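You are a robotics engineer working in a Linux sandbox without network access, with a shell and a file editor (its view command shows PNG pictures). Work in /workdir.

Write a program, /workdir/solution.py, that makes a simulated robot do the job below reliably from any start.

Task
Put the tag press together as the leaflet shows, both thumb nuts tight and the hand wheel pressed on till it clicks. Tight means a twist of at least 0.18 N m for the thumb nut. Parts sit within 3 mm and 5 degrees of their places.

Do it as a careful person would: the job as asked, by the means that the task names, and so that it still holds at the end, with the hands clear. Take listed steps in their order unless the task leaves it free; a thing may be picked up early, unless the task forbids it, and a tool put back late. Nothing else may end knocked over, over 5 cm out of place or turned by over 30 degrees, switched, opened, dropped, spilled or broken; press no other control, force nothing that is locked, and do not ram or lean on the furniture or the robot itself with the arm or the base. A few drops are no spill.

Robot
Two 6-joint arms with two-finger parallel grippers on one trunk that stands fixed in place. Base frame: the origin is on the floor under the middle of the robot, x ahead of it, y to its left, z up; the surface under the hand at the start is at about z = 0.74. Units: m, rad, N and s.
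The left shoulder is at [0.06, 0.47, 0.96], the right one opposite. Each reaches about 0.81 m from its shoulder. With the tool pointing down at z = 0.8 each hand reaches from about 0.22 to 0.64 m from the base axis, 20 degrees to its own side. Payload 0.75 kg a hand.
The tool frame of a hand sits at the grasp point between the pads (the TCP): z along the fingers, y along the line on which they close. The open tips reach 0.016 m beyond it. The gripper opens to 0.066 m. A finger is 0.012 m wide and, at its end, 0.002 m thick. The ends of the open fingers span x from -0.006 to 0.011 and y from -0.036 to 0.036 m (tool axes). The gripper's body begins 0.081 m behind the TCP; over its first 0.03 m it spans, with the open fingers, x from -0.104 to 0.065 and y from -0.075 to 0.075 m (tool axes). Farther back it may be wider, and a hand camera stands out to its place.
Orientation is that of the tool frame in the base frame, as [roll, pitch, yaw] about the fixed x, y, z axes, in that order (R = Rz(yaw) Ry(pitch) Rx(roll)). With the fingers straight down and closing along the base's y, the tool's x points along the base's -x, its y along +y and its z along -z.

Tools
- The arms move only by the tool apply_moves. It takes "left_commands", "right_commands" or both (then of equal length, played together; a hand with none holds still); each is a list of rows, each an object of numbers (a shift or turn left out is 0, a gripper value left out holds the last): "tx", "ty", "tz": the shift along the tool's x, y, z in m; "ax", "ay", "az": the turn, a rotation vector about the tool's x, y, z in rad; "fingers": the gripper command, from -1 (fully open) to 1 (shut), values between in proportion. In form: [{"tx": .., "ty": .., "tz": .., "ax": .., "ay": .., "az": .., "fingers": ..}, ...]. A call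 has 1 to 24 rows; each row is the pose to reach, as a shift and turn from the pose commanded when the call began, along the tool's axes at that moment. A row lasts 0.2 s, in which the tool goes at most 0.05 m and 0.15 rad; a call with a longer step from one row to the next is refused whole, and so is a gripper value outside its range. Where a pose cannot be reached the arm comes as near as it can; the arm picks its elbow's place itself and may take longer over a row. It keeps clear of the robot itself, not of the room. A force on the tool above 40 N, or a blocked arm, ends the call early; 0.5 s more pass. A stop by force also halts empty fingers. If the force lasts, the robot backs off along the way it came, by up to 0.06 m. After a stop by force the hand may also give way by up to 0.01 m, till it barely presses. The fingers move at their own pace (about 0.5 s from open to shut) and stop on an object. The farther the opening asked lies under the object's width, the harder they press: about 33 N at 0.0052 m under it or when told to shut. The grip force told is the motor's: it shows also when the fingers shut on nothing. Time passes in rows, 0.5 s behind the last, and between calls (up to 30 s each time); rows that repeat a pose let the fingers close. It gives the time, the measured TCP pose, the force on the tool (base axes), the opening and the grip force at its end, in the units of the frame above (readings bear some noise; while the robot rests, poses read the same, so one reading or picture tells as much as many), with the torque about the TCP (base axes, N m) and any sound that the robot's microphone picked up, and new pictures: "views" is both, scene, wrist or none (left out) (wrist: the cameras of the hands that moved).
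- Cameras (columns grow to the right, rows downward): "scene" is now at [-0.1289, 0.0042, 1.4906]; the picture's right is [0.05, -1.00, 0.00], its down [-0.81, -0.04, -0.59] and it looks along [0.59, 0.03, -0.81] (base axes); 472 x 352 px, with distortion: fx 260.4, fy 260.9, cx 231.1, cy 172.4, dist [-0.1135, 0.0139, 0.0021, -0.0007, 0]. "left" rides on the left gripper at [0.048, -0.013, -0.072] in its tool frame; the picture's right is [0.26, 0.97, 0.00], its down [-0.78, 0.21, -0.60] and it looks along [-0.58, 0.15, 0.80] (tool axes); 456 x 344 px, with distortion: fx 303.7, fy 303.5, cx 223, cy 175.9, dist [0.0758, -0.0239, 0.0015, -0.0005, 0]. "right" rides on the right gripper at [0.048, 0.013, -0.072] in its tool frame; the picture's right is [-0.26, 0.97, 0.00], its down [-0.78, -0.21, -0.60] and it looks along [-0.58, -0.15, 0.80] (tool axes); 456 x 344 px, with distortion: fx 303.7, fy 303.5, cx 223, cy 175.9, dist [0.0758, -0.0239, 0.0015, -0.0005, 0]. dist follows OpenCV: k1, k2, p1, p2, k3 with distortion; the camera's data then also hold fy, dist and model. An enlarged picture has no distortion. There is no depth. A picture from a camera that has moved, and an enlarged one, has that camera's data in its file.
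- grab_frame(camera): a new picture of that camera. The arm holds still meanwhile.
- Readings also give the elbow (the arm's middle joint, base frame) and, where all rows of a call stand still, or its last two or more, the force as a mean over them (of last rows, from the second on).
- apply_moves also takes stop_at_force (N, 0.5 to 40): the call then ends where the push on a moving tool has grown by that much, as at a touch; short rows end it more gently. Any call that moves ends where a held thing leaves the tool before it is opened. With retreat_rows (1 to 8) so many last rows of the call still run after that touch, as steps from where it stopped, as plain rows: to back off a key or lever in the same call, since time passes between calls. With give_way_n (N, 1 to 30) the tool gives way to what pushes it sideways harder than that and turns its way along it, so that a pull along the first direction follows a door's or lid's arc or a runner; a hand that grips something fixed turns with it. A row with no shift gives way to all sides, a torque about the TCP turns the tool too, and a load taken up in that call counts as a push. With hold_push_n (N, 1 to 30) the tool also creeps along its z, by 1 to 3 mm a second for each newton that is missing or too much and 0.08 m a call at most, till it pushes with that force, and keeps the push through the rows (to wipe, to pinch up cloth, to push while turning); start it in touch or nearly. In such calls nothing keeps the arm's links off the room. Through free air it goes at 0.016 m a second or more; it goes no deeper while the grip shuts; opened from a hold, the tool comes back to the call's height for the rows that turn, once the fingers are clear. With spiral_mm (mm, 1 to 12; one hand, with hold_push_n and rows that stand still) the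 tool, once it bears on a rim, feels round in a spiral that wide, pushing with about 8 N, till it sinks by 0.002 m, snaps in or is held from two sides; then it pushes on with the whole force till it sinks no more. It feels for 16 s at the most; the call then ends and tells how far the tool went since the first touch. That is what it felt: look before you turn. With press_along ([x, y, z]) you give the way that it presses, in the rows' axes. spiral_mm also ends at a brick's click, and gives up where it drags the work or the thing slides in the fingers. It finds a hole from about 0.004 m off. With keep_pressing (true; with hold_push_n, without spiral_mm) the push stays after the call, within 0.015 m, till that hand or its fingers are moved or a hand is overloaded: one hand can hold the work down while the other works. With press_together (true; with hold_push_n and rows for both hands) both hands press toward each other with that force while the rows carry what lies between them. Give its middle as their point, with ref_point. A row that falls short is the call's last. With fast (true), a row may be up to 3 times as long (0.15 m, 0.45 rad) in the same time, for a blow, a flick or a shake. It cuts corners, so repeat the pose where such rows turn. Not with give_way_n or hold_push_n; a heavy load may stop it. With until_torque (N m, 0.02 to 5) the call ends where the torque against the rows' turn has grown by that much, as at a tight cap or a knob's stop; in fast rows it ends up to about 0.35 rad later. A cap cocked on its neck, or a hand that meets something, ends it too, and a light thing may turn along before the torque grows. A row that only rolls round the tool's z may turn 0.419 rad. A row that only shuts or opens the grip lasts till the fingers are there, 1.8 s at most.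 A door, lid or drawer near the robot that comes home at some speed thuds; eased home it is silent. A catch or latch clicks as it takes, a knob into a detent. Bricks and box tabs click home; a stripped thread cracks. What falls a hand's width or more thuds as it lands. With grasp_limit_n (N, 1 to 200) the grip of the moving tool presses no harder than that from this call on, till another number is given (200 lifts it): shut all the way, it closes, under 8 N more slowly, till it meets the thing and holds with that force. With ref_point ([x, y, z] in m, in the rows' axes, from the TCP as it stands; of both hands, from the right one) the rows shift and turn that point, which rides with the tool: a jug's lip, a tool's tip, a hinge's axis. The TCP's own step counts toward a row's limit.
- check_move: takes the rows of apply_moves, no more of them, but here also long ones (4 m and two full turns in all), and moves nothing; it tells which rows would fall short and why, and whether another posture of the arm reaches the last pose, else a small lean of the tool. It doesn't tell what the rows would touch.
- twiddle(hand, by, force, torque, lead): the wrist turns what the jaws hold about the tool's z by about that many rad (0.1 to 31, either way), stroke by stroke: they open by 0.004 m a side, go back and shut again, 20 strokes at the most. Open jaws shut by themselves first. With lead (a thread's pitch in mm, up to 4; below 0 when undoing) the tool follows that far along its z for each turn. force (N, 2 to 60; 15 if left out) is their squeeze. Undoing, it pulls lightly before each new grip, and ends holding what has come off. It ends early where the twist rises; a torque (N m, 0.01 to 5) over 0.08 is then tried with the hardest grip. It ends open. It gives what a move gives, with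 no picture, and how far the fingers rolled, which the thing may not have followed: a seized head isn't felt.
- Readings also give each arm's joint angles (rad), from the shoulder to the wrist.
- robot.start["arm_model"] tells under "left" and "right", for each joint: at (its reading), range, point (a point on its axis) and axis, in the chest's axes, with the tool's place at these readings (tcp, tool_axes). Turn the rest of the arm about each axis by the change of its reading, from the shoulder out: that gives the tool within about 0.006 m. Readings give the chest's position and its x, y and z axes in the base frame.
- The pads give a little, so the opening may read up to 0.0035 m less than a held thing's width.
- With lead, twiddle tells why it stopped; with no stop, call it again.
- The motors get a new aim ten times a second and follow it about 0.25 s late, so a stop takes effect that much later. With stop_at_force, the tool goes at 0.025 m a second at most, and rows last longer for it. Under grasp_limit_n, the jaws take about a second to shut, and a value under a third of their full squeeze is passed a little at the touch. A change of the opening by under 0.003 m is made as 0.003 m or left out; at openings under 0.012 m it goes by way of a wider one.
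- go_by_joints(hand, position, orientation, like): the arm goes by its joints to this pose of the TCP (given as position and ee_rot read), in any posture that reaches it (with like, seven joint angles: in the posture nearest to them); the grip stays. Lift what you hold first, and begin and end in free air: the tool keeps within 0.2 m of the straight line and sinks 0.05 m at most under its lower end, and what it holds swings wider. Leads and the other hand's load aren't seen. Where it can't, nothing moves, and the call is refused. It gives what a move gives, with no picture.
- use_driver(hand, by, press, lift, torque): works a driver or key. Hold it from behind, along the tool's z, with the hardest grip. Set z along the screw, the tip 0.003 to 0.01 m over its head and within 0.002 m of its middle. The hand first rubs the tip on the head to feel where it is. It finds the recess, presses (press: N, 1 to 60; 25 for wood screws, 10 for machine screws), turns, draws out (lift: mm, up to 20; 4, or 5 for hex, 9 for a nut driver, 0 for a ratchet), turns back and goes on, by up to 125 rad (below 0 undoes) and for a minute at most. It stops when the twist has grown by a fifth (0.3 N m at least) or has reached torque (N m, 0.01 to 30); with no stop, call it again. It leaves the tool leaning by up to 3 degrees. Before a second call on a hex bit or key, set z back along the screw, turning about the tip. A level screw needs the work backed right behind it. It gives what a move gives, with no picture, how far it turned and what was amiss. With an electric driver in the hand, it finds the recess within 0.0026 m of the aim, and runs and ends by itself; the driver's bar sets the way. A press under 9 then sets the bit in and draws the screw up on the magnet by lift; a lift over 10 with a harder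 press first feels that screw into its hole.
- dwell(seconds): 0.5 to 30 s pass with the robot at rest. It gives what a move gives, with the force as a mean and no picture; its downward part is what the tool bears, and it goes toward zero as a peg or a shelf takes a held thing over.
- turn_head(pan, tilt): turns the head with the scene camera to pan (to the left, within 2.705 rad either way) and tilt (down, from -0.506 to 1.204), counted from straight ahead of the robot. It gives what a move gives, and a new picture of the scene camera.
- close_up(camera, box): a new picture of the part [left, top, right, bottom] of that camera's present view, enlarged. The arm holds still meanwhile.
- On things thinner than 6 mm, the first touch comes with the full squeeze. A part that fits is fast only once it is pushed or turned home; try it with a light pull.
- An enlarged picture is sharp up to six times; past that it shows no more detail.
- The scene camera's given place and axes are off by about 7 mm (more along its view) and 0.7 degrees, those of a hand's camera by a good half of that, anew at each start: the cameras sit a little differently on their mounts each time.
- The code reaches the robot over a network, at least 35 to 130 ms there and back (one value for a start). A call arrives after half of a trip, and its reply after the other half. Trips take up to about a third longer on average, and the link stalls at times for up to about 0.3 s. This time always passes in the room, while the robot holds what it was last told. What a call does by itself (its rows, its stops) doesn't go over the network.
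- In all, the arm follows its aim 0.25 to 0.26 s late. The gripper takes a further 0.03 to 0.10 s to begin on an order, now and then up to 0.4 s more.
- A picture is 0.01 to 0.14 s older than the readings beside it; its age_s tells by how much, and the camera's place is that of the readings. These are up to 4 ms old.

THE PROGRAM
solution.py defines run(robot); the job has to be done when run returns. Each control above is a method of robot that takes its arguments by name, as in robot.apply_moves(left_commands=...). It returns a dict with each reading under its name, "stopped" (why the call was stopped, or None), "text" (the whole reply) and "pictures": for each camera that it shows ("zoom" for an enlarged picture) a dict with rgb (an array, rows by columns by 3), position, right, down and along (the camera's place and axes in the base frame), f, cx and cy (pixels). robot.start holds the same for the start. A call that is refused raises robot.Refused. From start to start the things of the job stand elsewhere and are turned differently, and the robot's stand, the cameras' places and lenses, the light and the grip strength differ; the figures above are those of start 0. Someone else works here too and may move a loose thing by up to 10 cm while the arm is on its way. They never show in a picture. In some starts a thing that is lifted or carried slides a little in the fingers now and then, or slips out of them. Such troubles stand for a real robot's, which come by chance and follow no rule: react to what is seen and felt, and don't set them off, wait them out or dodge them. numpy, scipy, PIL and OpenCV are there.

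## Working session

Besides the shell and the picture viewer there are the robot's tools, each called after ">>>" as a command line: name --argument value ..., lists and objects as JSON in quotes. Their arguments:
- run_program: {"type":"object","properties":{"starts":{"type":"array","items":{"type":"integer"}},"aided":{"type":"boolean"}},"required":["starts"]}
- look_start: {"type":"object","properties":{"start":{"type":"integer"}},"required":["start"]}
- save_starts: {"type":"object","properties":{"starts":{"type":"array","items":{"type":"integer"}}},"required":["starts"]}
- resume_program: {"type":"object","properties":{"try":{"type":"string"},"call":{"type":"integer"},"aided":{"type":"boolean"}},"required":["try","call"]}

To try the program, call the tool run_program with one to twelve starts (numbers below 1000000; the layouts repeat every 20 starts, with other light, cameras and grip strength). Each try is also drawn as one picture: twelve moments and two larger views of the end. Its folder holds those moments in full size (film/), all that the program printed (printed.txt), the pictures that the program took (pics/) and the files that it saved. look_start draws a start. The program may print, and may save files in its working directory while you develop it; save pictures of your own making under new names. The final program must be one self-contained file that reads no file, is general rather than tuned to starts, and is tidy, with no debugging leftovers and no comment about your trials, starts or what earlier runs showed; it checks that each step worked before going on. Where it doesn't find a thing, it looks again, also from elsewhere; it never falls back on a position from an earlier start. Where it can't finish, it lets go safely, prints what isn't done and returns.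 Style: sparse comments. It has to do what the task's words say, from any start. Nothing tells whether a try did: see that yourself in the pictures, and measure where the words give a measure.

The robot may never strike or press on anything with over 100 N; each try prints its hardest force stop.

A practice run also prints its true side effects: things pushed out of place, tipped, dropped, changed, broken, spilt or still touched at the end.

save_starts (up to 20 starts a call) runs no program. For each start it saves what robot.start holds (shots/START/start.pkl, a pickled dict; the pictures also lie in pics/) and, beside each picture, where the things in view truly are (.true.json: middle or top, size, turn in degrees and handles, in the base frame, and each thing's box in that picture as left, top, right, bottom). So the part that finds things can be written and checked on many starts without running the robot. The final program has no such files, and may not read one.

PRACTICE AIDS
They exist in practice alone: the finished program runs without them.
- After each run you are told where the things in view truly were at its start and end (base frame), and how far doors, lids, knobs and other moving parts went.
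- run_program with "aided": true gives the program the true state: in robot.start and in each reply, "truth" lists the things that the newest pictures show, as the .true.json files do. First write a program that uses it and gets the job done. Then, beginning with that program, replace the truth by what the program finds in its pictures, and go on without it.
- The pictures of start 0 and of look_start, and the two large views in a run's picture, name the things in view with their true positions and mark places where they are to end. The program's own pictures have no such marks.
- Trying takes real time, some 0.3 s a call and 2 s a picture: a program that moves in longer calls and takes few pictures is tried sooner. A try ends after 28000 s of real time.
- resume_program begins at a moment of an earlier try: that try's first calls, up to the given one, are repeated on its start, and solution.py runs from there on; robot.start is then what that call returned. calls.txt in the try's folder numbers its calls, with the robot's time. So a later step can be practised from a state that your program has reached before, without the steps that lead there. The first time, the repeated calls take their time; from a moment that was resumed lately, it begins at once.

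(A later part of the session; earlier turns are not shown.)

```bash
cd /workdir && cat src/a_geom.py src/b_view.py src/c_fit.py
```

```text
"""Puts the tag press together. Lengths are in mm except in the calls to the robot."""
import cv2
import numpy as np
from scipy.optimize import least_squares
from scipy.spatial import ConvexHull
from scipy.spatial.transform import Rotation

DEG = np.pi / 180
EX, EY, EZ = np.eye(3)


# ---------------------------------------------------------------- poses

def rot(v):
    return cv2.Rodrigues(np.asarray(v, float))[0]


def rotvec(R):
    return Rotation.from_matrix(R[:3, :3]).as_rotvec()


def pose(p=(0, 0, 0), R=None):
    T = np.eye(4)
    T[:3, 3] = p
    if R is not None:
        T[:3, :3] = R
    return T


def turn(axis, angle):
    return pose(R=rot(np.asarray(axis, float) * angle))


def inv(T):
    return pose(-T[:3, :3].T @ T[:3, 3], T[:3, :3].T)


def apply(T, P):
    return np.asarray(P, float) @ T[:3, :3].T + T[:3, 3]


def unit(v):
    v = np.asarray(v, float)
    return v / (np.linalg.norm(v, axis=-1, keepdims=True) + 1e-12)


def wrap(a, period=2 * np.pi):
    return (a + period / 2) % period - period / 2


def twist(T):
    return np.r_[T[:3, 3], rotvec(T)]


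def screw(x):
    return pose(x[:3], rot(x[3:]))


def yaw_of(T):
    return np.arctan2(T[1, 0], T[0, 0])


def tilt_of(T):
    return np.arccos(np.clip(T[2, 2], -1, 1))


def align(a, b):
    """The smallest rotation that takes direction a to direction b."""
    a, b = unit(a), unit(b)
    c = np.cross(a, b)
    return rot(unit(c) * np.arctan2(np.linalg.norm(c), a @ b))


# ---------------------------------------------------------------- solids

class Solid:
    """A convex polyhedron. A smooth one shows only its outline, a plain one no edges at all."""

    def __init__(self, points, kind='sharp'):
        self.points = np.asarray(points, float)
        hull = ConvexHull(self.points)
        eq = hull.equations
        self.planes = eq[np.unique(eq.round(4), axis=0, return_index=True)[1]]
        self.faces, self.kind, self.round = hull.simplices, kind, None
        self.lines = []
        for i, (face, near) in enumerate(zip(hull.simplices, hull.neighbors)):
            for k, j in enumerate(near):
                if kind != 'plain' and j > i and eq[i, :3] @ eq[j, :3] < 0.999:
                    self.lines.append((*self.points[np.delete(face, k)], eq[i, :3], eq[j, :3]))


def box(x, y, z, kind='sharp'):
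    return Solid([(a, b, c) for a in x for b in y for c in z], kind)


def circle(centre, axis, radius, n):
    """Points on a circle and the tangents there."""
    R = align(EZ, axis) if axis[2] > -0.99 else np.diag([1., -1, -1])
    a = (np.arange(n) + 0.5) * 2 * np.pi / n
    out = np.c_[np.cos(a), np.sin(a), 0 * a] @ R.T
    return np.asarray(centre, float) + radius * out, np.cross(axis, out)


def cylinder(a, b, radius, end_radius=None):
    a, b = np.asarray(a, float), np.asarray(b, float)
    radii = radius, end_radius or radius
    axis = unit(b - a)
    s = Solid(np.vstack([circle(c, axis, r, 16)[0] for c, r in zip((a, b), radii)]), 'plain')
    s.round = a, b, radii
    return s


class Shape:
    """A union of solids, with sample points on its true edges. Rings are further round edges."""

    def __init__(self, solids, rings=(), pitch=2.0):
        self.solids, self.pitch = solids, pitch
        self.planes = np.vstack([s.planes for s in solids])
        self.first = np.cumsum([0] + [len(s.planes) for s in solids[:-1]])
        self.points = np.vstack([s.points for s in solids])
        rings, rows = list(rings), [np.zeros((0, 13))]
        for s in solids:
            for a, b, n1, n2 in s.lines:
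                n = max(1, int(np.linalg.norm(b - a) / pitch))
                p = a + (b - a) * ((np.arange(n) + 0.5) / n)[:, None]
                smooth = s.kind == 'smooth' or n1 @ n2 > 0.85
                rows.append(np.c_[p, np.tile(np.r_[unit(b - a), n1, n2, smooth], (n, 1))])
            if s.round:
                a, b, radii = s.round
                rings += [(c, unit(b - a), r) for c, r in zip((a, b), radii)]
        rows = np.vstack(rows)
        P, D, u = rows[:, :3], rows[:, 3:6], rows[:, 6:9]
        filled = sum(self.holds(P + 0.2 * (np.cos(a) * u + np.sin(a) * np.cross(D, u))).astype(int)
                     for a in (np.arange(16) + 0.5) * np.pi / 8)
        rows = [rows[np.where(rows[:, 12] > 0, filled <= 8, (filled != 8) & (filled < 15))]]
        for c, axis, r in rings:
            p, d = circle(c, np.asarray(axis, float), r, max(12, int(2 * np.pi * r / pitch)))
            rows.append(np.c_[p, d, np.zeros((len(p), 7))])
        self.rows = np.vstack(rows)

    def depth(self, P):
        """About how far the points lie outside the shape (below 0: inside)."""
        d = P @ self.planes[:, :3].T + self.planes[:, 3]
        return np.maximum.reduceat(d, self.first, axis=1).min(axis=1)

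    def holds(self, P):
        return self.depth(P) < 0

    def hides(self, eye, P, grow=-0.15):
        """Which points are hidden from the eye by this shape."""
        n = self.planes[:, :3].astype(np.float32)
        gap = (grow - self.planes[:, 3] - self.planes[:, :3] @ eye).astype(np.float32)
        rate = (P - eye).astype(np.float32) @ n.T
        rate[rate == 0] = 1e-9
        t = gap / rate
        enter = np.maximum.reduceat(np.where(rate < 0, t, 0), self.first, axis=1)
        leave = np.minimum.reduceat(np.where(rate > 0, t, 1), self.first, axis=1)
        return (np.maximum(enter, 0) < np.minimum(leave, 1)).any(axis=1)

    def edges(self, eye):
        """The edge and outline samples that the shape itself doesn't hide from the eye."""
        rows = self.rows
        facing = [((eye - rows[:, :3]) * rows[:, k:k + 3]).sum(1) for k in (6, 9)]
        rows = rows[(rows[:, 12] == 0) | (facing[0] * facing[1] < 0)]
        P, D = [rows[:, :3]], [rows[:, 3:6]]
        for s in self.solids:
            if s.round:
                a, b, (ra, rb) = s.round
                axis = unit(b - a)
                off = (eye - a) - axis * ((eye - a) @ axis)
                c = ra / (np.linalg.norm(off) + 1e-9)
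                if c < 0.9:
                    n = max(1, int(np.linalg.norm(b - a) / self.pitch))
                    k = ((np.arange(n) + 0.5) / n)[:, None]
                    for sign in (-1, 1):
                        out = c * unit(off) + sign * np.sqrt(1 - c * c) * np.cross(axis, unit(off))
                        p, q = a + ra * out, b + rb * out
                        P.append(p + (q - p) * k)
                        D.append(np.tile(unit(q - p), (n, 1)))
        P, D = np.vstack(P), np.vstack(D)
        seen = ~self.hides(eye, P)
        return P[seen], D[seen]


# ---------------------------------------------------------------- pictures

class View:
    """One picture. Poses that go with it are in the camera's axes: right, down, along."""

    def __init__(self, pic):
        self.rgb = np.asarray(pic['rgb'])[..., :3].astype(np.uint8)
        self.h, self.w = self.rgb.shape[:2]
        self.f = np.array([pic['f'], pic.get('fy', pic['f'])], float)
        self.c = np.array([pic['cx'], pic['cy']], float)
        self.dist = np.asarray(pic.get('dist', np.zeros(5)), float)
        R = Rotation.from_matrix(np.array([pic['right'], pic['down'], pic['along']]).T).as_matrix()
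        self.told = pose(1000 * np.asarray(pic['position'], float), R)
        smooth = cv2.GaussianBlur(self.rgb.astype(np.float32), (0, 0), 0.7)
        log = np.log(smooth + 12)
        r, g, b = np.moveaxis(log, 2, 0)
        self.tone = np.dstack([(r + g + b) / 3, 1.2 * (r - g), 1.2 * (g - b)]).astype(np.float32)
        self._maps = {}

    def project(self, P):
        z = np.maximum(P[..., 2], 1.0)
        x, y = P[..., 0] / z, P[..., 1] / z
        k1, k2, p1, p2, k3 = self.dist
        r2 = np.minimum(x * x + y * y, 2.0)
        k = 1 + r2 * (k1 + r2 * (k2 + r2 * k3))
        return np.stack([x * k + 2 * p1 * x * y + p2 * (r2 + 2 * x * x),
                         y * k + p1 * (r2 + 2 * y * y) + 2 * p2 * x * y], -1) * self.f + self.c

    def rays(self, uv):
        K = np.array([[self.f[0], 0, self.c[0]], [0, self.f[1], self.c[1]], [0, 0, 1]])
        xy = cv2.undistortPoints(np.asarray(uv, float).reshape(-1, 1, 2), K, self.dist)[:, 0]
        return np.c_[xy, np.ones(len(xy))]

    def inside(self, uv, margin=3):
        return ((uv >= margin) & (uv <= [self.w - 1 - margin, self.h - 1 - margin])).all(-1)

    def sample(self, image, uv):
        uv = uv.astype(np.float32)
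        return cv2.remap(image, uv[..., 0], uv[..., 1], cv2.INTER_LINEAR, borderMode=cv2.BORDER_REPLICATE)

    def widened(self, blur):
        """Edge strength from 0 to 1 for eight directions of the normal, spread over blur pixels."""
        if blur not in self._maps:
            gx = cv2.Sobel(self.tone, cv2.CV_32F, 1, 0, scale=0.125)
            gy = cv2.Sobel(self.tone, cv2.CV_32F, 0, 1, scale=0.125)
            disc = cv2.getStructuringElement(cv2.MORPH_ELLIPSE, (2 * blur + 1, 2 * blur + 1))
            maps = []
            for a in np.arange(8) * np.pi / 8:
                c, s = float(np.cos(a)), float(np.sin(a))
                across, along = np.linalg.norm(gx * c + gy * s, axis=2), np.linalg.norm(gy * c - gx * s, axis=2)
                e = cv2.GaussianBlur(np.maximum(across - 1.5 * along, 0), (0, 0), 0.8)
                e = cv2.GaussianBlur(cv2.dilate(e / (e + 0.02), disc), (0, 0), blur / 2)
                maps.append(np.pad(e, 1, constant_values=0.2))
            self._maps[blur] = np.array(maps)
        return self._maps[blur]

    def outline(self, shape, T, others=()):
        """Visible edge samples of a shape at pose T: model points, pixels and unit normals."""
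        P, D = shape.edges(inv(T)[:3, 3])
        C = apply(T, P)
        uv = self.project(C)
        keep = (C[:, 2] > 15) & self.inside(uv)
        for other, U, grow in others:
            if keep.any():
                back = inv(U)
                keep[keep] = ~other.hides(back[:3, 3], apply(back, C[keep]), grow)
        P, D, C, uv = P[keep], D[keep], C[keep], uv[keep]
        d = self.project(C + 0.5 * D @ T[:3, :3].T) - uv
        size = np.linalg.norm(d, axis=1)
        keep = size * C[:, 2] / self.f[0] > 0.15
        return P[keep], uv[keep], (d / (size[:, None] + 1e-9))[keep][:, ::-1] * [1, -1]

    def find_edges(self, uv, normal, reach):
        """Offsets and strengths of the three strongest edges along each normal."""
        s = np.arange(-reach - 2, reach + 3)
        line = uv[:, None] + normal[:, None] * s[None, :, None]
        side = (normal[:, ::-1] * [1, -1])[:, None]
        tone = sum(self.sample(self.tone, line + k * side) for k in (-1.5, 0, 1.5)) / 3
        g = np.linalg.norm(tone[:, 2:] - tone[:, :-2], axis=2) / 2
        a, b, c = g[:, :-2], g[:, 1:-1], g[:, 2:]
        peak = np.where((b >= a) & (b > c), b, 0)
        offset = s[2:-2] + 0.5 * (a - c) / np.minimum(a - 2 * b + c, -1e-9)
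        best = np.argsort(-peak, axis=1)[:, :3]
        return np.take_along_axis(offset, best, 1), np.take_along_axis(peak, best, 1)


# ---------------------------------------------------------------- fitting shapes to pictures

class Fit:
    def __init__(self, T, score=0.0, count=0, info=None):
        self.T, self.score, self.count, self.info = T, score, count, info


def spread(shift, angle):
    """The information matrix of a guess with these standard deviations (mm, degrees)."""
    return np.diag(1 / np.r_[np.ones(3) * shift, np.ones(3) * angle * DEG] ** 2)


def edge_rows(view, T, P, normal):
    """Pixels of the points, and how they move along their normals as T is changed in its own axes."""
    C = apply(T, P)
    uv = view.project(C)
    z = np.maximum(C[:, 2], 1)
    n = normal * view.f
    g = np.c_[n / z[:, None], -(n * C[:, :2]).sum(1) / z ** 2] @ T[:3, :3]
    return uv, np.c_[g, np.cross(P, g)]


def refine(shots, shape, T, prior, guess=None, reaches=(6, 3, 2)):
    """Fits a shape's pose to the edges in several pictures, each as (view, its pose, occluders)."""
    guess = T if guess is None else guess
    H, score, count = prior, 0.0, 0
    for reach in reaches:
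        found = []
        for view, cam, others in shots:
            back = inv(cam)
            P, uv, normal = view.outline(shape, back @ T, [(s, back @ U, g) for s, U, g in others])
            if len(P):
                found.append((view, back, P, uv, normal) + view.find_edges(uv, normal, reach + 1))
        count = sum(len(f[2]) for f in found)
        if count < 8:
            return Fit(T, 0.0, count, prior)
        for width in np.geomspace(reach + 1, max(reach / 2, 1.3), 4):
            H, b, score = prior.copy(), -prior @ twist(inv(guess) @ T), 0.0
            for view, back, P, uv, normal, offset, strength in found:
                now, J = edge_rows(view, back @ T, P, normal)
                gap = offset - ((now - uv) * normal).sum(1)[:, None]
                weight = strength / (strength + 0.02) * np.maximum(1 - (gap / width) ** 2, 0) ** 2
                weight[strength < 0.008] = 0
                k = np.arange(len(P)), weight.argmax(1)
                w = weight[k] * min(1.0, 60 / len(P) + 0.1)
                H = H + (J.T * w) @ J / (width / 2) ** 2
                b = b + (J.T * w) @ gap[k] / (width / 2) ** 2
                score += weight[k].sum()
            T = T @ screw(np.linalg.solve(H, b))
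    return Fit(T, score / count, count, H)


def best_shifts(view, uv, normal, reach, blur):
    """Scores every shift of an outline by up to reach pixels. Returns the scores and the step."""
    step = max(1, int(blur))
    maps = view.widened(blur)
    bins = np.round(np.arctan2(normal[:, 1], normal[:, 0]) / (np.pi / 8)).astype(int) % 8
    s = np.arange(-(reach // step), reach // step + 1) * step
    x = np.clip(np.round(uv[:, 0]).astype(int)[:, None] + s + 1, 0, view.w + 1)
    y = np.clip(np.round(uv[:, 1]).astype(int)[:, None] + s + 1, 0, view.h + 1)
    return maps[bins[:, None, None], y[:, :, None], x[:, None, :]].mean(0), s


def peaks(score, count):
    top = (score >= cv2.dilate(score, np.ones((5, 5), np.uint8)))
    rows, cols = np.nonzero(top)
    order = np.argsort(-score[rows, cols])[:count]
    return zip(rows[order], cols[order])


def search(shot, shape, guesses, reach, prior, keep=4, blur=2):
    """Slides each guessed pose over the picture, and refines the best matches."""
    view, cam, others = shot
    back = inv(cam)
    others = [(s, back @ U, g) for s, U, g in others]
    starts = []
    for T in guesses:
        P, uv, normal = view.outline(shape, back @ T, others)
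        if len(P) < 12:
            continue
        every = max(1, len(P) // 200)
        score, s = best_shifts(view, uv[::every], normal[::every], reach, blur)
        depth = np.median(apply(back @ T, P)[:, 2])
        for r, c in peaks(score, 3):
            shift = cam[:3, :3] @ np.r_[[s[c], s[r]] / view.f * depth, 0]
            starts.append((score[r, c], pose(shift) @ T, T))
    starts.sort(key=lambda e: -e[0])
    fits = [refine([shot], shape, T, prior, guess, (3 * blur, 4, 2)) for _, T, guess in starts[:keep]]
    return sorted(fits, key=lambda f: -f.score) or [Fit(guesses[0], info=prior)]
```

```bash
cd /workdir && cat src/d_shapes.py src/e_kin.py src/f_arm.py exp/e3.py devlib.py build.sh
```

```text
# ---------------------------------------------------------------- the things, as drawn in the leaflet

SIDES = (-1, 1)
TABLE_HEIGHT, BOARD_THICKNESS = 740.0, 6.0
POST_TOP, STUD_TOP, STUD = 100.0, 121.5, np.array([20.0, -43.0])
SILL, REST, SHAFT = 23.8, 52.7, 4.9


def frame_shape():
    arc = np.arange(4) * np.pi / 6
    solids = [Solid([(i * (82.8 + 1.8 * np.cos(u) * np.cos(v)), j * (59.8 + 1.8 * np.cos(u) * np.sin(v)),
                      6 + k * (4.2 + 1.8 * np.sin(u)))
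                     for i in SIDES for j in SIDES for k in SIDES for u in arc for v in arc[::3]], 'smooth')]
    for j in SIDES:
        x, y = j * STUD
        solids += [box((-12.3, 12.3), (36 * j, 50 * j), (12, SILL)),
                   cylinder((x, y, POST_TOP), (x, y, STUD_TOP - 0.8), 3.8),
                   cylinder((x, y, STUD_TOP - 0.8), (x, y, STUD_TOP), 3.8, 3.0)]
        for i in SIDES:
            solids += [Solid([(i * x, j * y, z) for x in (12.3, 28) for y in (36, 50) for z in (12, 98.1)]
                             + [(i * x, j * y, POST_TOP) for x in (13.7, 28) for y in (37.4, 48.6)]),
                       box((34.2 * i, 81.5 * i), (20.2 * j, 33.2 * j), (12, REST)),
                       box((62 * i, 81.5 * i), (29.4 * j, 33.2 * j), (REST, 55.6))]
    return Shape(solids, pitch=2.5)


def flanges(z):
    return [box((12 * i, 16 * i), (7.3 * j, 10.2 * j), z) for i in SIDES for j in SIDES]


def bearing_shape():
    prongs = [Solid([(i * x, y, z) for x in (5.2, 12) for y in (-10.2, 10.2) for z in (-26, 23.8)]
                    + [(i * x, y, 26) for x in (7.4, 12) for y in (-10.2, 10.2)]) for i in SIDES]
    return Shape(prongs + flanges((-26, 26)) + [box((-5.2, 5.2), (-10.2, 10.2), (-26, -16))], pitch=1.5)


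def roller_shape(reach):
    return Shape([cylinder((0, -30, 0), (0, 30, 0), 14), cylinder((0, -reach, 0), (0, -30, 0), SHAFT),
                  cylinder((0, 30, 0), (0, 57, 0), SHAFT)], pitch=1.5)


def nut_shape():
    body = Solid([(14 * np.cos(a), 14 * np.sin(a), z) for a in np.arange(12) * np.pi / 6 for z in (-8, 8)])
    return Shape([body], [((0, 0, 8 * k), EZ, 4.3) for k in SIDES], pitch=1)


def wheel_shape():
    return Shape([cylinder((0, 0, -22), (0, 0, -6), 10), cylinder((0, 0, -6), (0, 0, 4.2), 27),
                  cylinder((0, 0, 4.2), (0, 0, 6), 27, 25.2)], [((0, 0, 6), EZ, 20)], pitch=1.5)


FRAME = frame_shape()
BOARD_X, BOARD_Y = (-155.0, 135.0), (-280.0, 280.0)
BOARD = Shape([box(BOARD_X, BOARD_Y, (-BOARD_THICKNESS, 0))], pitch=5)


# ---------------------------------------------------------------- the hand

PAD = np.array([2.9, 0.0, 8.0])
FULL_OPENING = 66.0


def finger_tip(side, width, kind):
    return Solid([(x, side * (width / 2 + 0.2 + y), 16 - 40 * d) for d in (0, 1)
                  for x in (-2.1 - 13.1 * d, 7.9 + 10.7 * d) for y in (3.2 * d, 1.1 + 12.6 * d)], kind)


def finger_tips(width):
    shape = Shape([finger_tip(j, width, 'smooth') for j in SIDES], pitch=0.8)
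    shape.rows = shape.rows[shape.rows[:, 2] > -4]
    return shape


def finger_solids(width):
    solids = []
    for j in SIDES:
        w = width / 2
        solids += [finger_tip(j, width, 'plain'),
                   Solid([(x, j * (w + y), -24) for x in (-15.2, 18.6) for y in (3.2, 17)]
                         + [(x, j * (w + y), -36) for x in (-19.5, 22) for y in (4.2, 23)]
                         + [(x, j * (w + y), -54) for x in (-26, 24) for y in (5.6, 27)], 'plain'),
                   Solid([(x, j * (w + y), z) for y in (5, 26.5)
                          for x, z in ((20, -33), (29, -39), (32.5, -46), (31, -53), (20, -58))], 'plain'),
                   box((-19, 25), (j * (w + 5.6), j * (w + 27)), (-80, -54), 'plain')]
    return solids


def palm_solids(camera):
    x, y, z = camera
    return [box((-21, 27), (-76, 76), (-110, -79), 'plain'), box((-30, 35), (-45, 45), (-110, -88), 'plain'),
            box((20, x + 15), (y - 12, y + 12), (z - 17, z + 7), 'plain'),
            box((-106, -30), (-24, 24), (-145, -96), 'plain'), box((-32, 32), (-28, 28), (-215, -110), 'plain')]


def surface_points(solids, pitch):
    """Points on the solids' faces, about pitch apart."""
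    out = []
    for s in solids:
        for a, b, c in s.points[s.faces]:
            n = int(max(np.linalg.norm(b - a), np.linalg.norm(c - a), np.linalg.norm(c - b)) / pitch * 2) + 1
            u, v = np.meshgrid(np.arange(n + 1), np.arange(n + 1))
            keep = u + v <= n
            out.append(a + np.outer(u[keep] / n, b - a) + np.outer(v[keep] / n, c - a))
    P = np.vstack(out)
    P = P[np.unique(np.round(P / pitch), axis=0, return_index=True)[1]]
    return np.vstack([P] + [s.points for s in solids])


# ---------------------------------------------------------------- kinematics

def spin(axis, angles):
    """Rotations about one axis by many angles."""
    K = np.cross(np.eye(3), axis)
    a = np.asarray(angles, float)[..., None, None]
    return np.eye(3) + np.sin(a) * K + (1 - np.cos(a)) * (K @ K)


def angle_about(axis, a, b):
    return np.arctan2(np.cross(a, b) @ axis, (a * b).sum(-1) - (a @ axis) * (b @ axis))


class Chain:
    """Forward and inverse kinematics of one arm, from the model that the robot gives."""
    JOINTS = [0, 1, 3, 4, 5, 6]

    def __init__(self, model, chest):
        given = {key: np.array(model[key], float)[self.JOINTS] for key in ('range', 'point', 'axis', 'at')}
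        self.limits = given['range']
        self.points = apply(chest, 1000 * given['point'])
        self.axes = unit(given['axis']) @ chest[:3, :3].T
        axes = Rotation.from_matrix(np.array(model['tool_axes']).T).as_matrix()
        self.tool = chest @ pose(1000 * np.array(model['tcp']), axes)
        self.tool, self.points, self.axes = self.frames(-given['at'])
        self.shoulder, elbow, wrist = self.points[[1, 2, 4]]
        self.wrist = apply(inv(self.tool), wrist)
        self.upper, self.fore = elbow - self.shoulder, wrist - elbow
        self.length = np.linalg.norm(self.upper) + np.linalg.norm(self.fore)

    def frames(self, q):
        """The tool's pose, and each joint's point and axis."""
        T, points, axes = np.eye(4), [], []
        for p, a, angle in zip(self.points, self.axes, q):
            points.append(apply(T, p))
            axes.append(T[:3, :3] @ a)
            R = rot(a * angle)
            T = T @ pose(p - R @ p, R)
        return T @ self.tool, np.array(points), np.array(axes)

    def forward(self, q):
        return self.frames(q)[0]

    def inverse(self, T):
        """Joint angles (elbow up, wrist bent down) for one pose or many, and the reach left over."""
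        A = self.axes
        w = T[..., :3, :3] @ self.wrist + T[..., :3, 3] - self.shoulder
        stretch = np.linalg.norm(w, axis=-1)
        a, b = np.linalg.norm(self.upper), np.linalg.norm(self.fore)
        q0 = angle_about(A[0], np.cross(A[1], EZ), w)
        q2 = np.arccos(np.clip((stretch ** 2 - a * a - b * b) / (2 * a * b), -1, 1))
        q2 = q2 - angle_about(A[2], self.upper, self.fore)
        R = spin(A[0], q0)
        q1 = angle_about(A[1], self.upper + spin(A[2], q2) @ self.fore, (w[..., None, :] @ R)[..., 0, :])
        R = np.swapaxes(R @ spin(A[1], q1) @ spin(A[2], q2), -1, -2) @ T[..., :3, :3] @ self.tool[:3, :3].T
        q4 = np.arccos(np.clip((R @ A[5]) @ A[5], -1, 1))
        q3 = angle_about(A[3], spin(A[4], q4) @ A[5], R @ A[5])
        R = np.swapaxes(spin(A[3], q3) @ spin(A[4], q4), -1, -2) @ R
        return np.stack([q0, q1, q2, q3, q4, angle_about(A[5], A[4], R @ A[4])], -1), self.length - stretch


# ---------------------------------------------------------------- the arms

class Trouble(Exception):
    """A step went wrong in a way that another try may mend."""


class Slipped(Trouble):
    pass


class Arm:
    """One arm. Poses are true ones; joint angles are those of the readings."""
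    # joint offsets, base, camera mount, sag of shoulder, elbow and wrist
    UNCERTAIN = np.r_[np.array([1, 1, 1, 2, 2, 3]) * DEG, 8, 8, 8, np.array([0.4, 0.4, 0.7]) * DEG,
                      5, 5, 5, np.full(3, 0.5 * DEG), np.full(4, 0.5 * DEG)]

    def __init__(self, robot, name):
        start = robot.start
        self.robot, self.name = robot, name
        self.side = 1 if name == 'left' else -1
        chest = pose(1000 * np.array(start['chest position']), np.array(start['chest axes']).T)
        self.chain = Chain(start['arm_model'][name], chest)
        self.read(start)
        self.command, self.fingers = self.reading, -1.0
        self.told_mount = inv(self.reading) @ View(start['pictures'][name]).told
        self.mount = self.told_mount
        self.errors, self.sightings, self.nudge = np.zeros(len(self.UNCERTAIN)), [], np.eye(4)
        self.lead = np.array([[-0.35, -1.1, -0.6, -0.3, -0.2, -0.45], [0.35, 0.45, 0.6, 0.15, 0.2, 0.45]]) * DEG
        self.held, self.grip = None, None
        self._hands = {}

    def read(self, reply):
        get = lambda key: np.array(reply[f'{self.name}_{key}'], float)
        self.reading = pose(1000 * get('position'), Rotation.from_euler('xyz', get('ee_rot')).as_matrix())
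        q, joints = self.chain.inverse(self.reading)[0], get('joint angles')[Chain.JOINTS]
        self.q = q if np.abs(q - joints).max() < 0.02 else joints
        self.width, self.force, self.moment = 1000 * float(get('width')), get('ft_force'), get('moment')
        self.reply = reply

    # calibration

    def bent(self, q, errors):
        _, points, axes = self.chain.frames(q)
        lever = np.cross(points[5] - points, -EZ)
        sag = (lever * axes).sum(1)[1:5] / [500, 300, 100, 100]
        return errors[:6] + np.r_[0, errors[18:] * sag, 0]

    def camera(self, q=None, errors=None):
        q = self.q if q is None else q
        nudge, errors = (self.nudge, self.errors) if errors is None else (np.eye(4), errors)
        return (nudge @ self.base(errors) @ self.chain.forward(q + self.bent(q, errors))
                @ self.told_mount @ screw(errors[12:18]))

    def base(self, errors):
        return pose(self.chain.shoulder) @ screw(errors[6:12]) @ pose(-self.chain.shoulder)

    def tool(self, q=None):
        return self.camera(q) @ inv(self.mount)

    def rough_joints(self, T):
        """Joint angles for one tool pose or many, sag left out, and the reach left over."""
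        e = self.errors
        q, spare = self.chain.inverse(inv(self.nudge @ self.base(e)) @ T @ self.mount
                                      @ inv(self.told_mount @ screw(e[12:18])))
        return q - e[:6], spare

    def joints(self, T):
        q = self.rough_joints(T)[0]
        return q + self.errors[:6] - self.bent(q + self.errors[:6] - self.bent(q, self.errors), self.errors)

    def calibrate(self, q, camera, info):
        """Takes in one measured camera pose; info is in the camera's axes."""
        floor = np.linalg.inv(spread(0.25, 0.12))
        weight = np.linalg.cholesky(np.linalg.inv(np.linalg.inv(info) + floor)).T
        self.sightings = [s for s in self.sightings if np.abs(s[0] - q).max() > 4 * DEG][-13:]
        self.sightings.append((q, inv(camera), weight))

        def misfit(x):
            return np.concatenate([w @ twist(back @ self.camera(q, x * self.UNCERTAIN))
                                   for q, back, w in self.sightings] + [x])

        x = self.errors / self.UNCERTAIN
        for _ in range(2):
            r = misfit(x)
            J = np.array([misfit(x + d) - r for d in 1e-3 * np.eye(len(x))]).T / 1e-3
            x = x - np.linalg.lstsq(J, r, rcond=None)[0]
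        self.errors = x * self.UNCERTAIN
        model = self.camera(q, self.errors)
        rest = np.linalg.solve(info + spread(0.4, 0.15), info @ twist(inv(model) @ camera))
        self.nudge = model @ screw(rest) @ inv(model)

    def hand(self, width=None):
        """The fingers' shape, the palm's shape, and points on both."""
        width = 2 * round((self.width if width is None else width) / 2)
        if width not in self._hands:
            fingers, palm = finger_solids(width), palm_solids(self.told_mount[:3, 3])
            self._hands[width] = Shape(fingers), Shape(palm), surface_points(fingers, 4), surface_points(palm, 9)
        return self._hands[width]

    # moving

    def send(self, commands, **options):
        """Plays commanded poses, each with its finger command, one row apiece."""
        for first in range(0, len(commands), 24):
            chunk, back, rows = commands[first:first + 24], inv(self.command), []
            for T, fingers in chunk:
                x = twist(back @ T) * [0.001, 0.001, 0.001, 1, 1, 1]
                rows.append(dict(zip(('tx', 'ty', 'tz', 'ax', 'ay', 'az', 'fingers'), map(float, [*x, fingers]))))
            reply = self.robot.apply_moves(**{f'{self.name}_commands': rows}, **options)
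            self.read(reply)
            self.command, self.fingers = chunk[-1]
            if reply['stopped']:
                self.command = self.reading
                return reply['stopped']
        return None

    def lead_for(self, step):
        """How far the command must run ahead of each joint to overcome its friction."""
        share = np.clip(step / (0.06 * DEG), -1, 1)
        return self.lead.mean(0) + share * (self.lead[1] - self.lead[0]) / 2

    def follow(self, path, pace=30.0, learn=True, **options):
        """Runs through joint angles, at most pace mm a row. Returns why it was stopped, if it was."""
        commands, last, start = [], self.q, self.q
        now = self.chain.inverse(self.command)[0]
        for q in path:
            lead = self.lead_for(q - last)
            x = twist(inv(self.chain.forward(last)) @ self.chain.forward(q))
            n = int(np.ceil(max(np.linalg.norm(x[:3]) / pace, np.abs(q - last).max() / min(0.13, pace / 200), 1)))
            commands += [self.chain.forward(last + (q - last) * (k + 1) / n + lead) for k in range(n)]
            start, last = last, q
        rows, T = [], self.command
        for U in commands:
            x = twist(inv(T) @ U)
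            n = int(max(np.linalg.norm(x[:3]) / 0.9 / 50, np.linalg.norm(x[3:]) / 0.9 / 0.15)) + 1
            rows += [(T @ screw(x * (k + 1) / n), self.fingers) for k in range(n)]
            T = U
        stopped = self.send(rows, **options)
        if learn and not stopped:
            step, lag = last - start, last + lead - self.q
            moved = (np.abs(step) > 0.15 * DEG) & ((self.q - start) * step > 0)
            for k, way in enumerate(SIDES):
                use = moved & (step * way > 0)
                self.lead[k, use] += 0.4 * (lag - self.lead[k])[use]
        return stopped

import pickle
DOWN=np.diag([-1.,1,-1])
def run(robot):
    rng=np.random.default_rng(0); out=[]
    D=lambda p,yaw=0,pitch=0:pose(p,rot(EZ*yaw*DEG)@rot(EY*pitch*DEG)@DOWN)
    L,R=Arm(robot,'left'),Arm(robot,'right')
    L.follow([L.joints(D((300,400,980)))])
    for k in range(24):
        a=R
        T=D(np.array((430,-60,900))+rng.uniform(-1,1,3)*[40,40,10],rng.uniform(-10,30),rng.uniform(-40,-15))
        if a.rough_joints(T)[1]<8: continue
        q=a.joints(T); E=[]
        for i in range(6):
            q0=a.q.copy(); st=a.follow([q],pace=30 if i==0 else 2)
            E.append(twist(inv(T)@a.tool())); out.append((k,i,q0,q,a.q.copy(),a.chain.inverse(a.command)[0],E[-1],st))
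        for i in range(3):
            T=pose((0,0,-8))@T; q=a.joints(T); q0=a.q.copy(); st=a.follow([q],pace=3)
            e=np.r_[a.tool()[:3,3]-T[:3,3],rotvec(a.tool()@inv(T))]; out.append((k,6+i,q0,q,a.q.copy(),a.chain.inverse(a.command)[0],e,st))
    print(a.lead/DEG)
    pickle.dump(out,open('log.pkl','wb'))
import glob,pickle,sys,json
for f in sorted(glob.glob('/workdir/src/[a-y]_*.py')):
    exec(compile(open(f).read(),f,'exec'),globals())
np.set_printoptions(precision=2,suppress=True,linewidth=200)
def draw(view,items,s=2,gain=1.0):
    im=cv2.resize(np.clip(view.rgb*gain,0,255).astype(np.uint8),None,fx=s,fy=s,interpolation=cv2.INTER_CUBIC)
    cols=[(0,255,0),(0,255,255),(255,255,0),(255,128,0),(255,255,255),(0,128,255)]
    for k,it in enumerate(items):
        P,uv,n=view.outline(it[0],it[1],it[2] if len(it)>2 else ())
        for q in uv: cv2.circle(im,(int(round((q[0]+.5)*s-.5)),int(round((q[1]+.5)*s-.5))),1 if s>1.6 else 0,cols[k%6],-1)
    return im
def tile(ims,cols,out='tmp/a.png'):
    h=max(i.shape[0] for i in ims); w=max(i.shape[1] for i in ims)
    M=np.zeros((h*((len(ims)+cols-1)//cols),w*cols,3),np.uint8)
    for k,i in enumerate(ims): M[k//cols*h:][:i.shape[0],k%cols*w:][:,:i.shape[1]]=i
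    cv2.imwrite(out,M[:,:,::-1])
def plot(series,w=600,h=220,title='',lines=True):
    im=np.full((h,w,3),255,np.uint8)
    X=np.concatenate([np.asarray(s[0],float) for s in series]); Y=np.concatenate([np.asarray(s[1],float) for s in series])
    x0,x1,y0,y1=X.min(),X.max()+1e-9,Y.min(),Y.max()+1e-9
    P=lambda x,y:(int(45+(x-x0)/(x1-x0)*(w-55)),int(h-18-(y-y0)/(y1-y0)*(h-30)))
    for y in np.linspace(y0,y1,5): cv2.line(im,P(x0,y),P(x1,y),(225,225,225)); cv2.putText(im,f'{y:.2f}',(0,P(x0,y)[1]+4),0,0.35,(0,0,0))
    for x in np.linspace(x0,x1,5): cv2.line(im,P(x,y0),P(x,y1),(225,225,225)); cv2.putText(im,f'{x:.2f}',(P(x,y0)[0]-18,h-4),0,0.35,(0,0,0))
    for k,s in enumerate(series):
        c=[(0,0,220),(220,0,0),(0,150,0),(200,120,0),(150,0,150),(0,150,150)][k%6]; pts=[P(a,b) for a,b in zip(s[0],s[1])]
        if lines and (len(s)<3): cv2.polylines(im,[np.array(pts)],False,c)
        for p in pts: cv2.circle(im,p,2,c,-1)
    cv2.putText(im,title,(50,12),0,0.45,(0,0,0)); return im
def lastrun(): return sorted(glob.glob('/workdir/runs/*'))[-1]
#!/bin/bash
# usage: build.sh main.py  -> solution.py = src/[a-y]_*.py + main
cd /workdir; cat src/[a-y]_*.py "$@" > solution.py; python3 -m py_compile solution.py
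```

View /workdir/start0/pics/000_scene.png

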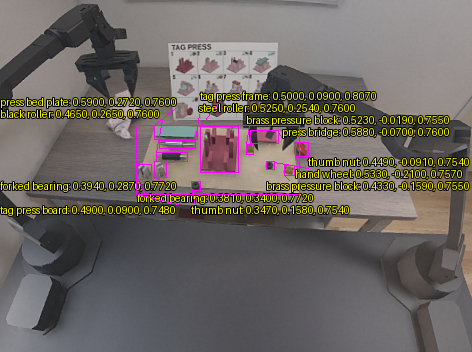

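```bash
cd /workdir && ls pics tmp runs/001_start0 runs/001_start0/pics runs/004_start1 runs/004_start1/pics | head -150; python3 show_truth.py | cut -c1-260 | head -70; cat show_truth.py
```

```text
pics:

runs/001_start0:
calls.txt
film
film.png
pics
printed.txt
solution.py

runs/001_start0/pics:
000_left.json
000_left.png
000_right.json
000_right.png
000_scene.json
000_scene.png
001_zoom.json
001_zoom.png
002_zoom.json
002_zoom.png
003_zoom.json
003_zoom.png
004_zoom.json
004_zoom.png
005_zoom.json
005_zoom.png
006_zoom.json
006_zoom.png
007_zoom.json
007_zoom.png
008_zoom.json
008_zoom.png
009_zoom.json
009_zoom.png
010_zoom.json
010_zoom.png

runs/004_start1:
calls.txt
film
film.png
log.pkl
pics
printed.txt
solution.py

runs/004_start1/pics:
000_left.json
000_left.png
000_right.json
000_right.png
000_scene.json
000_scene.png
006_left.json
006_left.png
007_zoom.json
007_zoom.png
011_left.json
011_left.png
013_zoom.json
013_zoom.png
017_left.json
017_left.png
018_zoom.json
018_zoom.png
023_left.json
023_left.png
024_zoom.json
024_zoom.png
029_left.json
029_left.png
030_zoom.json
030_zoom.png
034_left.json
034_left.png
035_zoom.json
035_zoom.png
040_left.json
040_left.png
041_zoom.json
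041_zoom.png
045_left.json
045_left.png
046_zoom.json
046_zoom.png
051_left.json
051_left.png
052_zoom.json
052_zoom.png
058_right.json
058_right.png
059_zoom.json
059_zoom.png
064_right.json
064_right.png
065_zoom.json
065_zoom.png
070_right.json
070_right.png
071_zoom.json
071_zoom.png
076_right.json
076_right.png
077_zoom.json
077_zoom.png
082_right.json
082_right.png
083_zoom.json
083_zoom.png
087_right.json
087_right.png
088_zoom.json
088_zoom.png
093_right.json
093_right.png
094_zoom.json
094_zoom.png
099_right.json
099_right.png
100_zoom.json
100_zoom.png

tmp:
a.png
b.png
cal_006_start14.pkl
cal_006_start2.pkl
0 [0.5, 0.09, 0.807] 0.0 bed(90,182,14;0,t0) blk(-67,-249,9;166,t0) blk(23,-109,9;99,t0) blkR(-35,175,14;0,t90) brg(-106,197,26;124,t0) brg(-119,250,26;156,t0) bridge(88,-160,14;-90,t0) nut(-153,68,8;-158,t0) nut(-51,-181,8;-21,t0) stlR(25,164,14;1,t90) wheel(
1 [0.45, -0.06, 0.807] 0.0 bed(90,182,14;0,t0) blk(-66,-257,9;-168,t0) blk(24,-232,9;138,t0) blkR(-35,175,14;0,t90) brg(-106,216,26;52,t0) brg(-84,110,26;28,t0) bridge(88,-160,14;-90,t0) nut(-125,-172,8;172,t0) nut(-133,-238,8;127,t0) stlR(25,165,14;1,t90) tag
2 [0.45, -0.06, 0.807] 0.0 bed(90,182,14;0,t0) blk(-120,-164,9;-72,t0) blk(-145,-211,9;177,t0) blkR(-35,175,14;0,t90) brg(-103,236,26;-148,t0) brg(-94,111,26;178,t0) bridge(88,-160,14;-90,t0) nut(-134,27,8;29,t0) nut(-15,-177,8;-8,t0) stlR(25,165,14;1,t90) tag
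3 [0.5, -0.06, 0.807] 0.0 bed(90,182,14;0,t0) blk(-139,-269,9;-117,t0) blk(39,-285,8;151,t19) blkR(-35,175,14;0,t90) brg(-105,125,26;-90,t0) brg(-90,217,26;152,t0) bridge(88,-160,14;-90,t0) nut(-2,-171,8;-153,t0) nut(-99,-170,8;6,t0) stlR(25,165,14;1,t90) whee
4 [0.45, 0.04, 0.807] 0.0 bed(90,182,14;0,t0) blk(-51,-265,9;161,t0) blk(72,-264,9;-96,t0) blkR(-35,175,14;0,t90) brg(-101,248,26;71,t0) brg(-101,91,26;94,t0) bridge(88,-160,14;-90,t0) nut(-65,-172,8;-127,t0) nut(14,-200,8;-47,t0) stlR(25,164,14;1,t90) tag pre
5 [0.4, 0.04, 0.807] 0.0 bed(90,182,14;0,t0) blk(-117,-251,9;-2,t0) blk(-72,-137,9;156,t0) blkR(-35,175,14;0,t90) brg(-105,125,26;-90,t0) brg(-105,185,26;-90,t0) bridge(88,-160,14;-90,t0) nut(-134,-1,8;18,t0) nut(-25,-150,8;21,t0) stlR(25,165,14;1,t90) tag pre
6 [0.5, -0.01, 0.807] 0.0 bed(90,182,14;0,t0) blk(-132,-230,9;-160,t0) blk(-137,-13,9;87,t0) blkR(-35,175,14;0,t90) brg(-105,125,26;-90,t0) brg(-118,67,26;178,t0) bridge(88,-160,14;-90,t0) nut(-41,-254,8;28,t0) nut(33,-271,8;18,t0) stlR(25,164,14;1,t90) wheel(
7 [0.5, 0.04, 0.807] 0.0 bed(90,182,14;0,t0) blk(-154,-59,9;-89,t0) blk(27,-295,6;48,t21) blkR(-35,175,14;-1,t90) brg(-105,185,26;-90,t0) brg(-117,146,26;-117,t0) bridge(88,-160,14;-90,t0) nut(-130,0,8;66,t0) nut(90,-250,8;-89,t0) stlR(25,164,14;1,t90) wheel(-
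8 [0.45, 0.09, 0.807] 0.0 bed(90,182,14;0,t0) blk(-129,-52,9;50,t0) blk(-83,-220,9;-55,t0) blkR(-35,175,14;0,t90) brg(-113,118,26;59,t0) brg(-117,69,26;-175,t0) bridge(88,-160,14;-90,t0) nut(-7,-117,8;69,t0) nut(-74,-142,8;143,t0) stlR(25,164,14;1,t90) tag pre
9 [0.45, 0.04, 0.807] 0.0 bed(90,182,14;0,t0) blk(-145,-227,9;0,t0) blk(17,-278,9;84,t0) blkR(-35,175,14;0,t90) brg(-105,125,26;-90,t0) brg(-91,198,26;-143,t0) bridge(88,-160,14;-90,t0) nut(-124,-64,8;-77,t0) nut(-131,-132,8;10,t0) stlR(25,164,14;1,t90) tag pr
10 [0.45, 0.04, 0.807] 0.0 bed(90,182,14;0,t0) blk(-137,46,9;167,t0) blk(-144,-238,9;1,t0) blkR(-35,175,14;0,t90) brg(-105,185,26;-90,t0) brg(-118,145,26;167,t0) bridge(88,-160,14;-90,t0) nut(-79,-128,8;144,t0) nut(17,-207,8;163,t0) stlR(25,164,14;1,t90) tag p
11 [0.45, 0.04, 0.807] 0.0 bed(90,182,14;0,t0) blk(-135,-76,9;-46,t0) blk(-143,140,9;-9,t0) blkR(-35,175,14;-1,t90) brg(-111,228,26;-119,t0) brg(-93,116,26;149,t0) bridge(88,-160,14;-90,t0) nut(-109,-136,8;-146,t0) nut(-27,-134,8;25,t0) stlR(25,164,14;1,t90) t
12 [0.45, 0.04, 0.807] 0.0 bed(90,182,14;0,t0) blk(-121,7,9;63,t0) blk(-141,-129,9;58,t0) blkR(-35,175,14;-1,t90) brg(-113,201,26;109,t0) brg(-89,131,26;-37,t0) bridge(88,-160,14;-90,t0) nut(-63,-136,8;-28,t0) nut(81,-248,8;39,t0) stlR(25,164,14;1,t90) tag pre
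13 [0.45, -0.06, 0.807] 0.0 bed(90,182,14;0,t0) blk(-176,-250,4;0,t90) blk(-7,-117,9;152,t0) blkR(-35,175,14;-1,t90) brg(-101,232,26;159,t0) brg(-84,112,26;101,t0) bridge(88,-160,14;-90,t0) nut(-108,-228,8;103,t0) nut(57,-249,8;-83,t0) stlR(25,164,14;1,t90) ta
14 [0.45, -0.06, 0.807] 0.0 bed(90,182,14;0,t0) blk(-154,-164,9;107,t0) blk(16,-122,9;114,t0) blkR(-35,175,14;0,t90) brg(-105,185,26;-90,t0) brg(-88,132,26;-58,t0) bridge(88,-160,14;-90,t0) nut(-107,-248,8;-167,t0) nut(-138,-62,8;-89,t0) stlR(25,165,14;1,t90) 
15 [0.45, 0.04, 0.807] 0.0 bed(90,182,14;0,t0) blk(-149,20,9;175,t0) blk(-99,-216,9;93,t0) blkR(-35,175,14;0,t90) brg(-108,167,26;7,t0) brg(-83,119,26;59,t0) bridge(88,-160,14;-90,t0) nut(-125,-269,8;-117,t0) nut(117,-254,8;80,t0) stlR(25,164,14;1,t90) tag pre
16 [0.45, -0.06, 0.807] 0.0 bed(90,182,14;0,t0) blk(-140,51,9;13,t0) blk(-68,-164,9;-52,t0) blkR(-35,175,14;-1,t90) brg(-105,125,26;-90,t0) brg(-110,220,26;-103,t0) bridge(88,-160,14;-90,t0) nut(-127,-68,8;-84,t0) nut(-163,-266,5;30,t41) stlR(25,164,14;1,t90) 
17 [0.5, -0.06, 0.807] 0.0 bed(90,182,14;0,t0) blk(-125,-3,9;110,t0) blk(-98,-236,9;26,t0) blkR(-35,175,14;0,t90) brg(-93,171,26;96,t0) brg(-98,99,26;81,t0) bridge(88,-160,14;-90,t0) nut(-164,-151,5;92,t41) nut(-35,-183,8;-8,t0) stlR(25,164,14;1,t90) wheel(19,
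18 [0.5, -0.06, 0.807] 0.0 bed(90,182,14;0,t0) blk(-137,-53,9;-4,t0) blk(-65,-320,3;-168,t0) blkR(-35,175,14;-1,t90) brg(-101,112,26;8,t0) brg(-94,247,26;-98,t0) bridge(88,-160,14;-90,t0) nut(-131,-170,8;52,t0) nut(-75,-197,8;-106,t0) stlR(25,164,14;1,t90) whe
19 [0.4, -0.01, 0.807] 0.0 bed(90,182,14;0,t0) blk(-132,-257,9;26,t0) blk(-65,-166,9;-173,t0) blkR(-35,175,14;0,t90) brg(-103,237,26;-50,t0) brg(-105,125,26;-90,t0) bridge(88,-160,14;-90,t0) nut(-119,-132,8;-104,t0) nut(-136,28,8;-127,t0) stlR(25,164,14;1,t90)
import json,pickle,numpy as np
short={'forked bearing':'brg','brass pressure block':'blk','black roller':'blkR','steel roller':'stlR','press bed plate':'bed','press bridge':'bridge','thumb nut':'nut','hand wheel':'wheel','tag press board':'board'}
for s in range(20):
    things=json.load(open(f'shots/{s}/pics/000_scene.true.json'))['things']
    st=pickle.load(open(f'shots/{s}/start.pkl','rb'))
    F=[t for t in things if t['name']=='tag press frame'][0]
    a=np.radians(F['yaw']+90); c=np.array(F['centre'])
    R=np.array([[np.cos(a),np.sin(a)],[-np.sin(a),np.cos(a)]])
    out=[]
    for t in things:
        if t is F: continue
        if 'centre' not in t: out.append(str(t)); continue
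        p=R@(np.array(t['centre'])-c)[:2]*1000
        if t['name'] in('tag press board',): continue
        y=t.get('yaw')
        out.append(f"{short.get(t['name'],t['name'])}({p[0]:.0f},{p[1]:.0f},{(t['centre'][2]-F['foot_top_z'][0])*1000:.0f};{None if y is None else round(y-F['yaw']-90)},t{t.get('tilt')})")
    print(s,F['centre'],F['yaw']+90,' '.join(sorted(out)))
```

```bash
cd /workdir && cat runs/001_start0/solution.py; cat montage.py; python3 -c "
import json
for t in json.load(open('shots/0/pics/000_scene.true.json'))['things']: print(t)
"; cat runs/001_start0/pics/001_zoom.json
```

```text
import numpy as np
from PIL import Image
def run(robot):
    s=robot.start
    for k,v in s.items():
        if k!='pictures': print(k, ':', v)
    i=0
    for box in ([160,35,290,125],[165,40,225,85],[195,40,255,85],[225,40,285,85],[165,68,225,113],[195,68,255,113],[225,68,285,113],[125,110,215,185],[185,115,265,185],[235,115,325,185]):
        r=robot.close_up(camera='scene',box=box)
        p=r['pictures']['zoom']
        print({k:v for k,v in p.items() if k!='rgb'}, p['rgb'].shape)
    print(r['text'])
import sys
from PIL import Image
def montage(files, out, cols=3, scale=1.0):
    ims=[Image.open(f).convert('RGB') for f in files]
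    w=max(i.width for i in ims); h=max(i.height for i in ims)
    w2,h2=int(w*scale),int(h*scale)
    rows=(len(ims)+cols-1)//cols
    M=Image.new('RGB',(cols*w2,rows*h2))
    for k,i in enumerate(ims):
        M.paste(i.resize((int(i.width*scale),int(i.height*scale)),Image.LANCZOS),((k%cols)*w2,(k//cols)*h2))
    M.save(out)
if __name__=='__main__':
    montage(sys.argv[4:],sys.argv[1],int(sys.argv[2]),float(sys.argv[3]))
{'name': 'forked bearing', 'centre': [0.394, 0.287, 0.772], 'size': [0.02, 0.032, 0.052], 'yaw': 124.0, 'tilt': 0, 'foot_top_z': [0.746, 0.798], 'box': [154, 161, 166, 177]}
{'name': 'brass pressure block', 'centre': [0.433, -0.159, 0.755], 'size': [0.02, 0.032, 0.019], 'yaw': 166.0, 'tilt': 0, 'foot_top_z': [0.746, 0.765], 'box': [284, 165, 294, 175]}
{'name': 'forked bearing', 'centre': [0.381, 0.34, 0.772], 'size': [0.02, 0.032, 0.052], 'yaw': 156.0, 'tilt': 0, 'foot_top_z': [0.746, 0.798], 'box': [137, 164, 151, 179]}
{'name': 'brass pressure block', 'centre': [0.523, -0.019, 0.755], 'size': [0.02, 0.032, 0.019], 'yaw': 99.0, 'tilt': 0, 'foot_top_z': [0.746, 0.765], 'box': [246, 144, 253, 154]}
{'name': 'black roller', 'centre': [0.465, 0.265, 0.76], 'size': [0.028, 0.028, 0.114], 'yaw': 0.0, 'tilt': 90, 'foot_top_z': [0.746, 0.774], 'box': [156, 152, 187, 161]}
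{'name': 'steel roller', 'centre': [0.525, 0.254, 0.76], 'size': [0.028, 0.028, 0.135], 'yaw': 1.0, 'tilt': 90, 'foot_top_z': [0.746, 0.774], 'box': [159, 140, 195, 148]}
{'name': 'press bed plate', 'centre': [0.59, 0.272, 0.76], 'size': [0.058, 0.156, 0.008], 'yaw': 0.0, 'tilt': 0, 'foot_top_z': [0.756, 0.764], 'box': [154, 125, 197, 139]}
{'name': 'press bridge', 'centre': [0.588, -0.07, 0.76], 'size': [0.104, 0.056, 0.008], 'yaw': -90.0, 'tilt': 0, 'foot_top_z': [0.756, 0.764], 'box': [250, 130, 278, 143]}
{'name': 'thumb nut', 'centre': [0.449, -0.091, 0.754], 'size': [0.028, 0.027, 0.016], 'yaw': -21.0, 'tilt': 0, 'foot_top_z': [0.746, 0.762], 'box': [266, 161, 274, 169]}
{'name': 'thumb nut', 'centre': [0.347, 0.158, 0.754], 'size': [0.028, 0.027, 0.016], 'yaw': -158.0, 'tilt': 0, 'foot_top_z': [0.746, 0.762], 'box': [191, 181, 200, 190]}
{'name': 'hand wheel', 'centre': [0.533, -0.21, 0.757], 'size': [0.054, 0.054, 0.028], 'yaw': 148.0, 'tilt': 44, 'foot_top_z': [0.721, 0.794], 'box': [295, 142, 308, 156]}
{'name': 'tag press frame', 'centre': [0.5, 0.09, 0.807], 'size': [0.124, 0.17, 0.122], 'yaw': -90.0, 'tilt': 0, 'foot_top_z': [0.746, 0.868], 'box': [200, 126, 238, 172]}
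{'name': 'tag press board', 'centre': [0.49, 0.09, 0.748], 'size': [0.56, 0.29, 0.016], 'yaw': -90.0, 'tilt': 0, 'foot_top_z': [0.74, 0.756], 'box': [136, 125, 299, 194]}
{"position": [-0.1289, 0.0042, 1.4906], "right": [0.0541, -0.9985, 0.0], "down": [-0.8053, -0.0437, -0.5912], "along": [0.5904, 0.032, -0.8065], "f": 905.4, "cx": 258.0, "cy": 507.5, "age_s": 0.026}
```

```bash
cd /workdir && python3 -c "
import cv2,numpy as np
ims=[cv2.imread(f'runs/001_start0/pics/{i:03d}_zoom.png') for i in range(1,11)]
print([i.shape for i in ims])
h=max(i.shape[0] for i in ims); w=max(i.shape[1] for i in ims)
M=np.zeros((h*4,w*3,3),np.uint8)
for k,i in enumerate(ims): M[k//3*h:][:i.shape[0],k%3*w:][:,:i.shape[1]]=i
cv2.imwrite('tmp/a.png',M)
"
```

```text
[(351, 472, 3), (351, 472, 3), (351, 472, 3), (351, 472, 3), (351, 472, 3), (351, 472, 3), (351, 472, 3), (351, 472, 3), (351, 472, 3), (351, 472, 3)]
```

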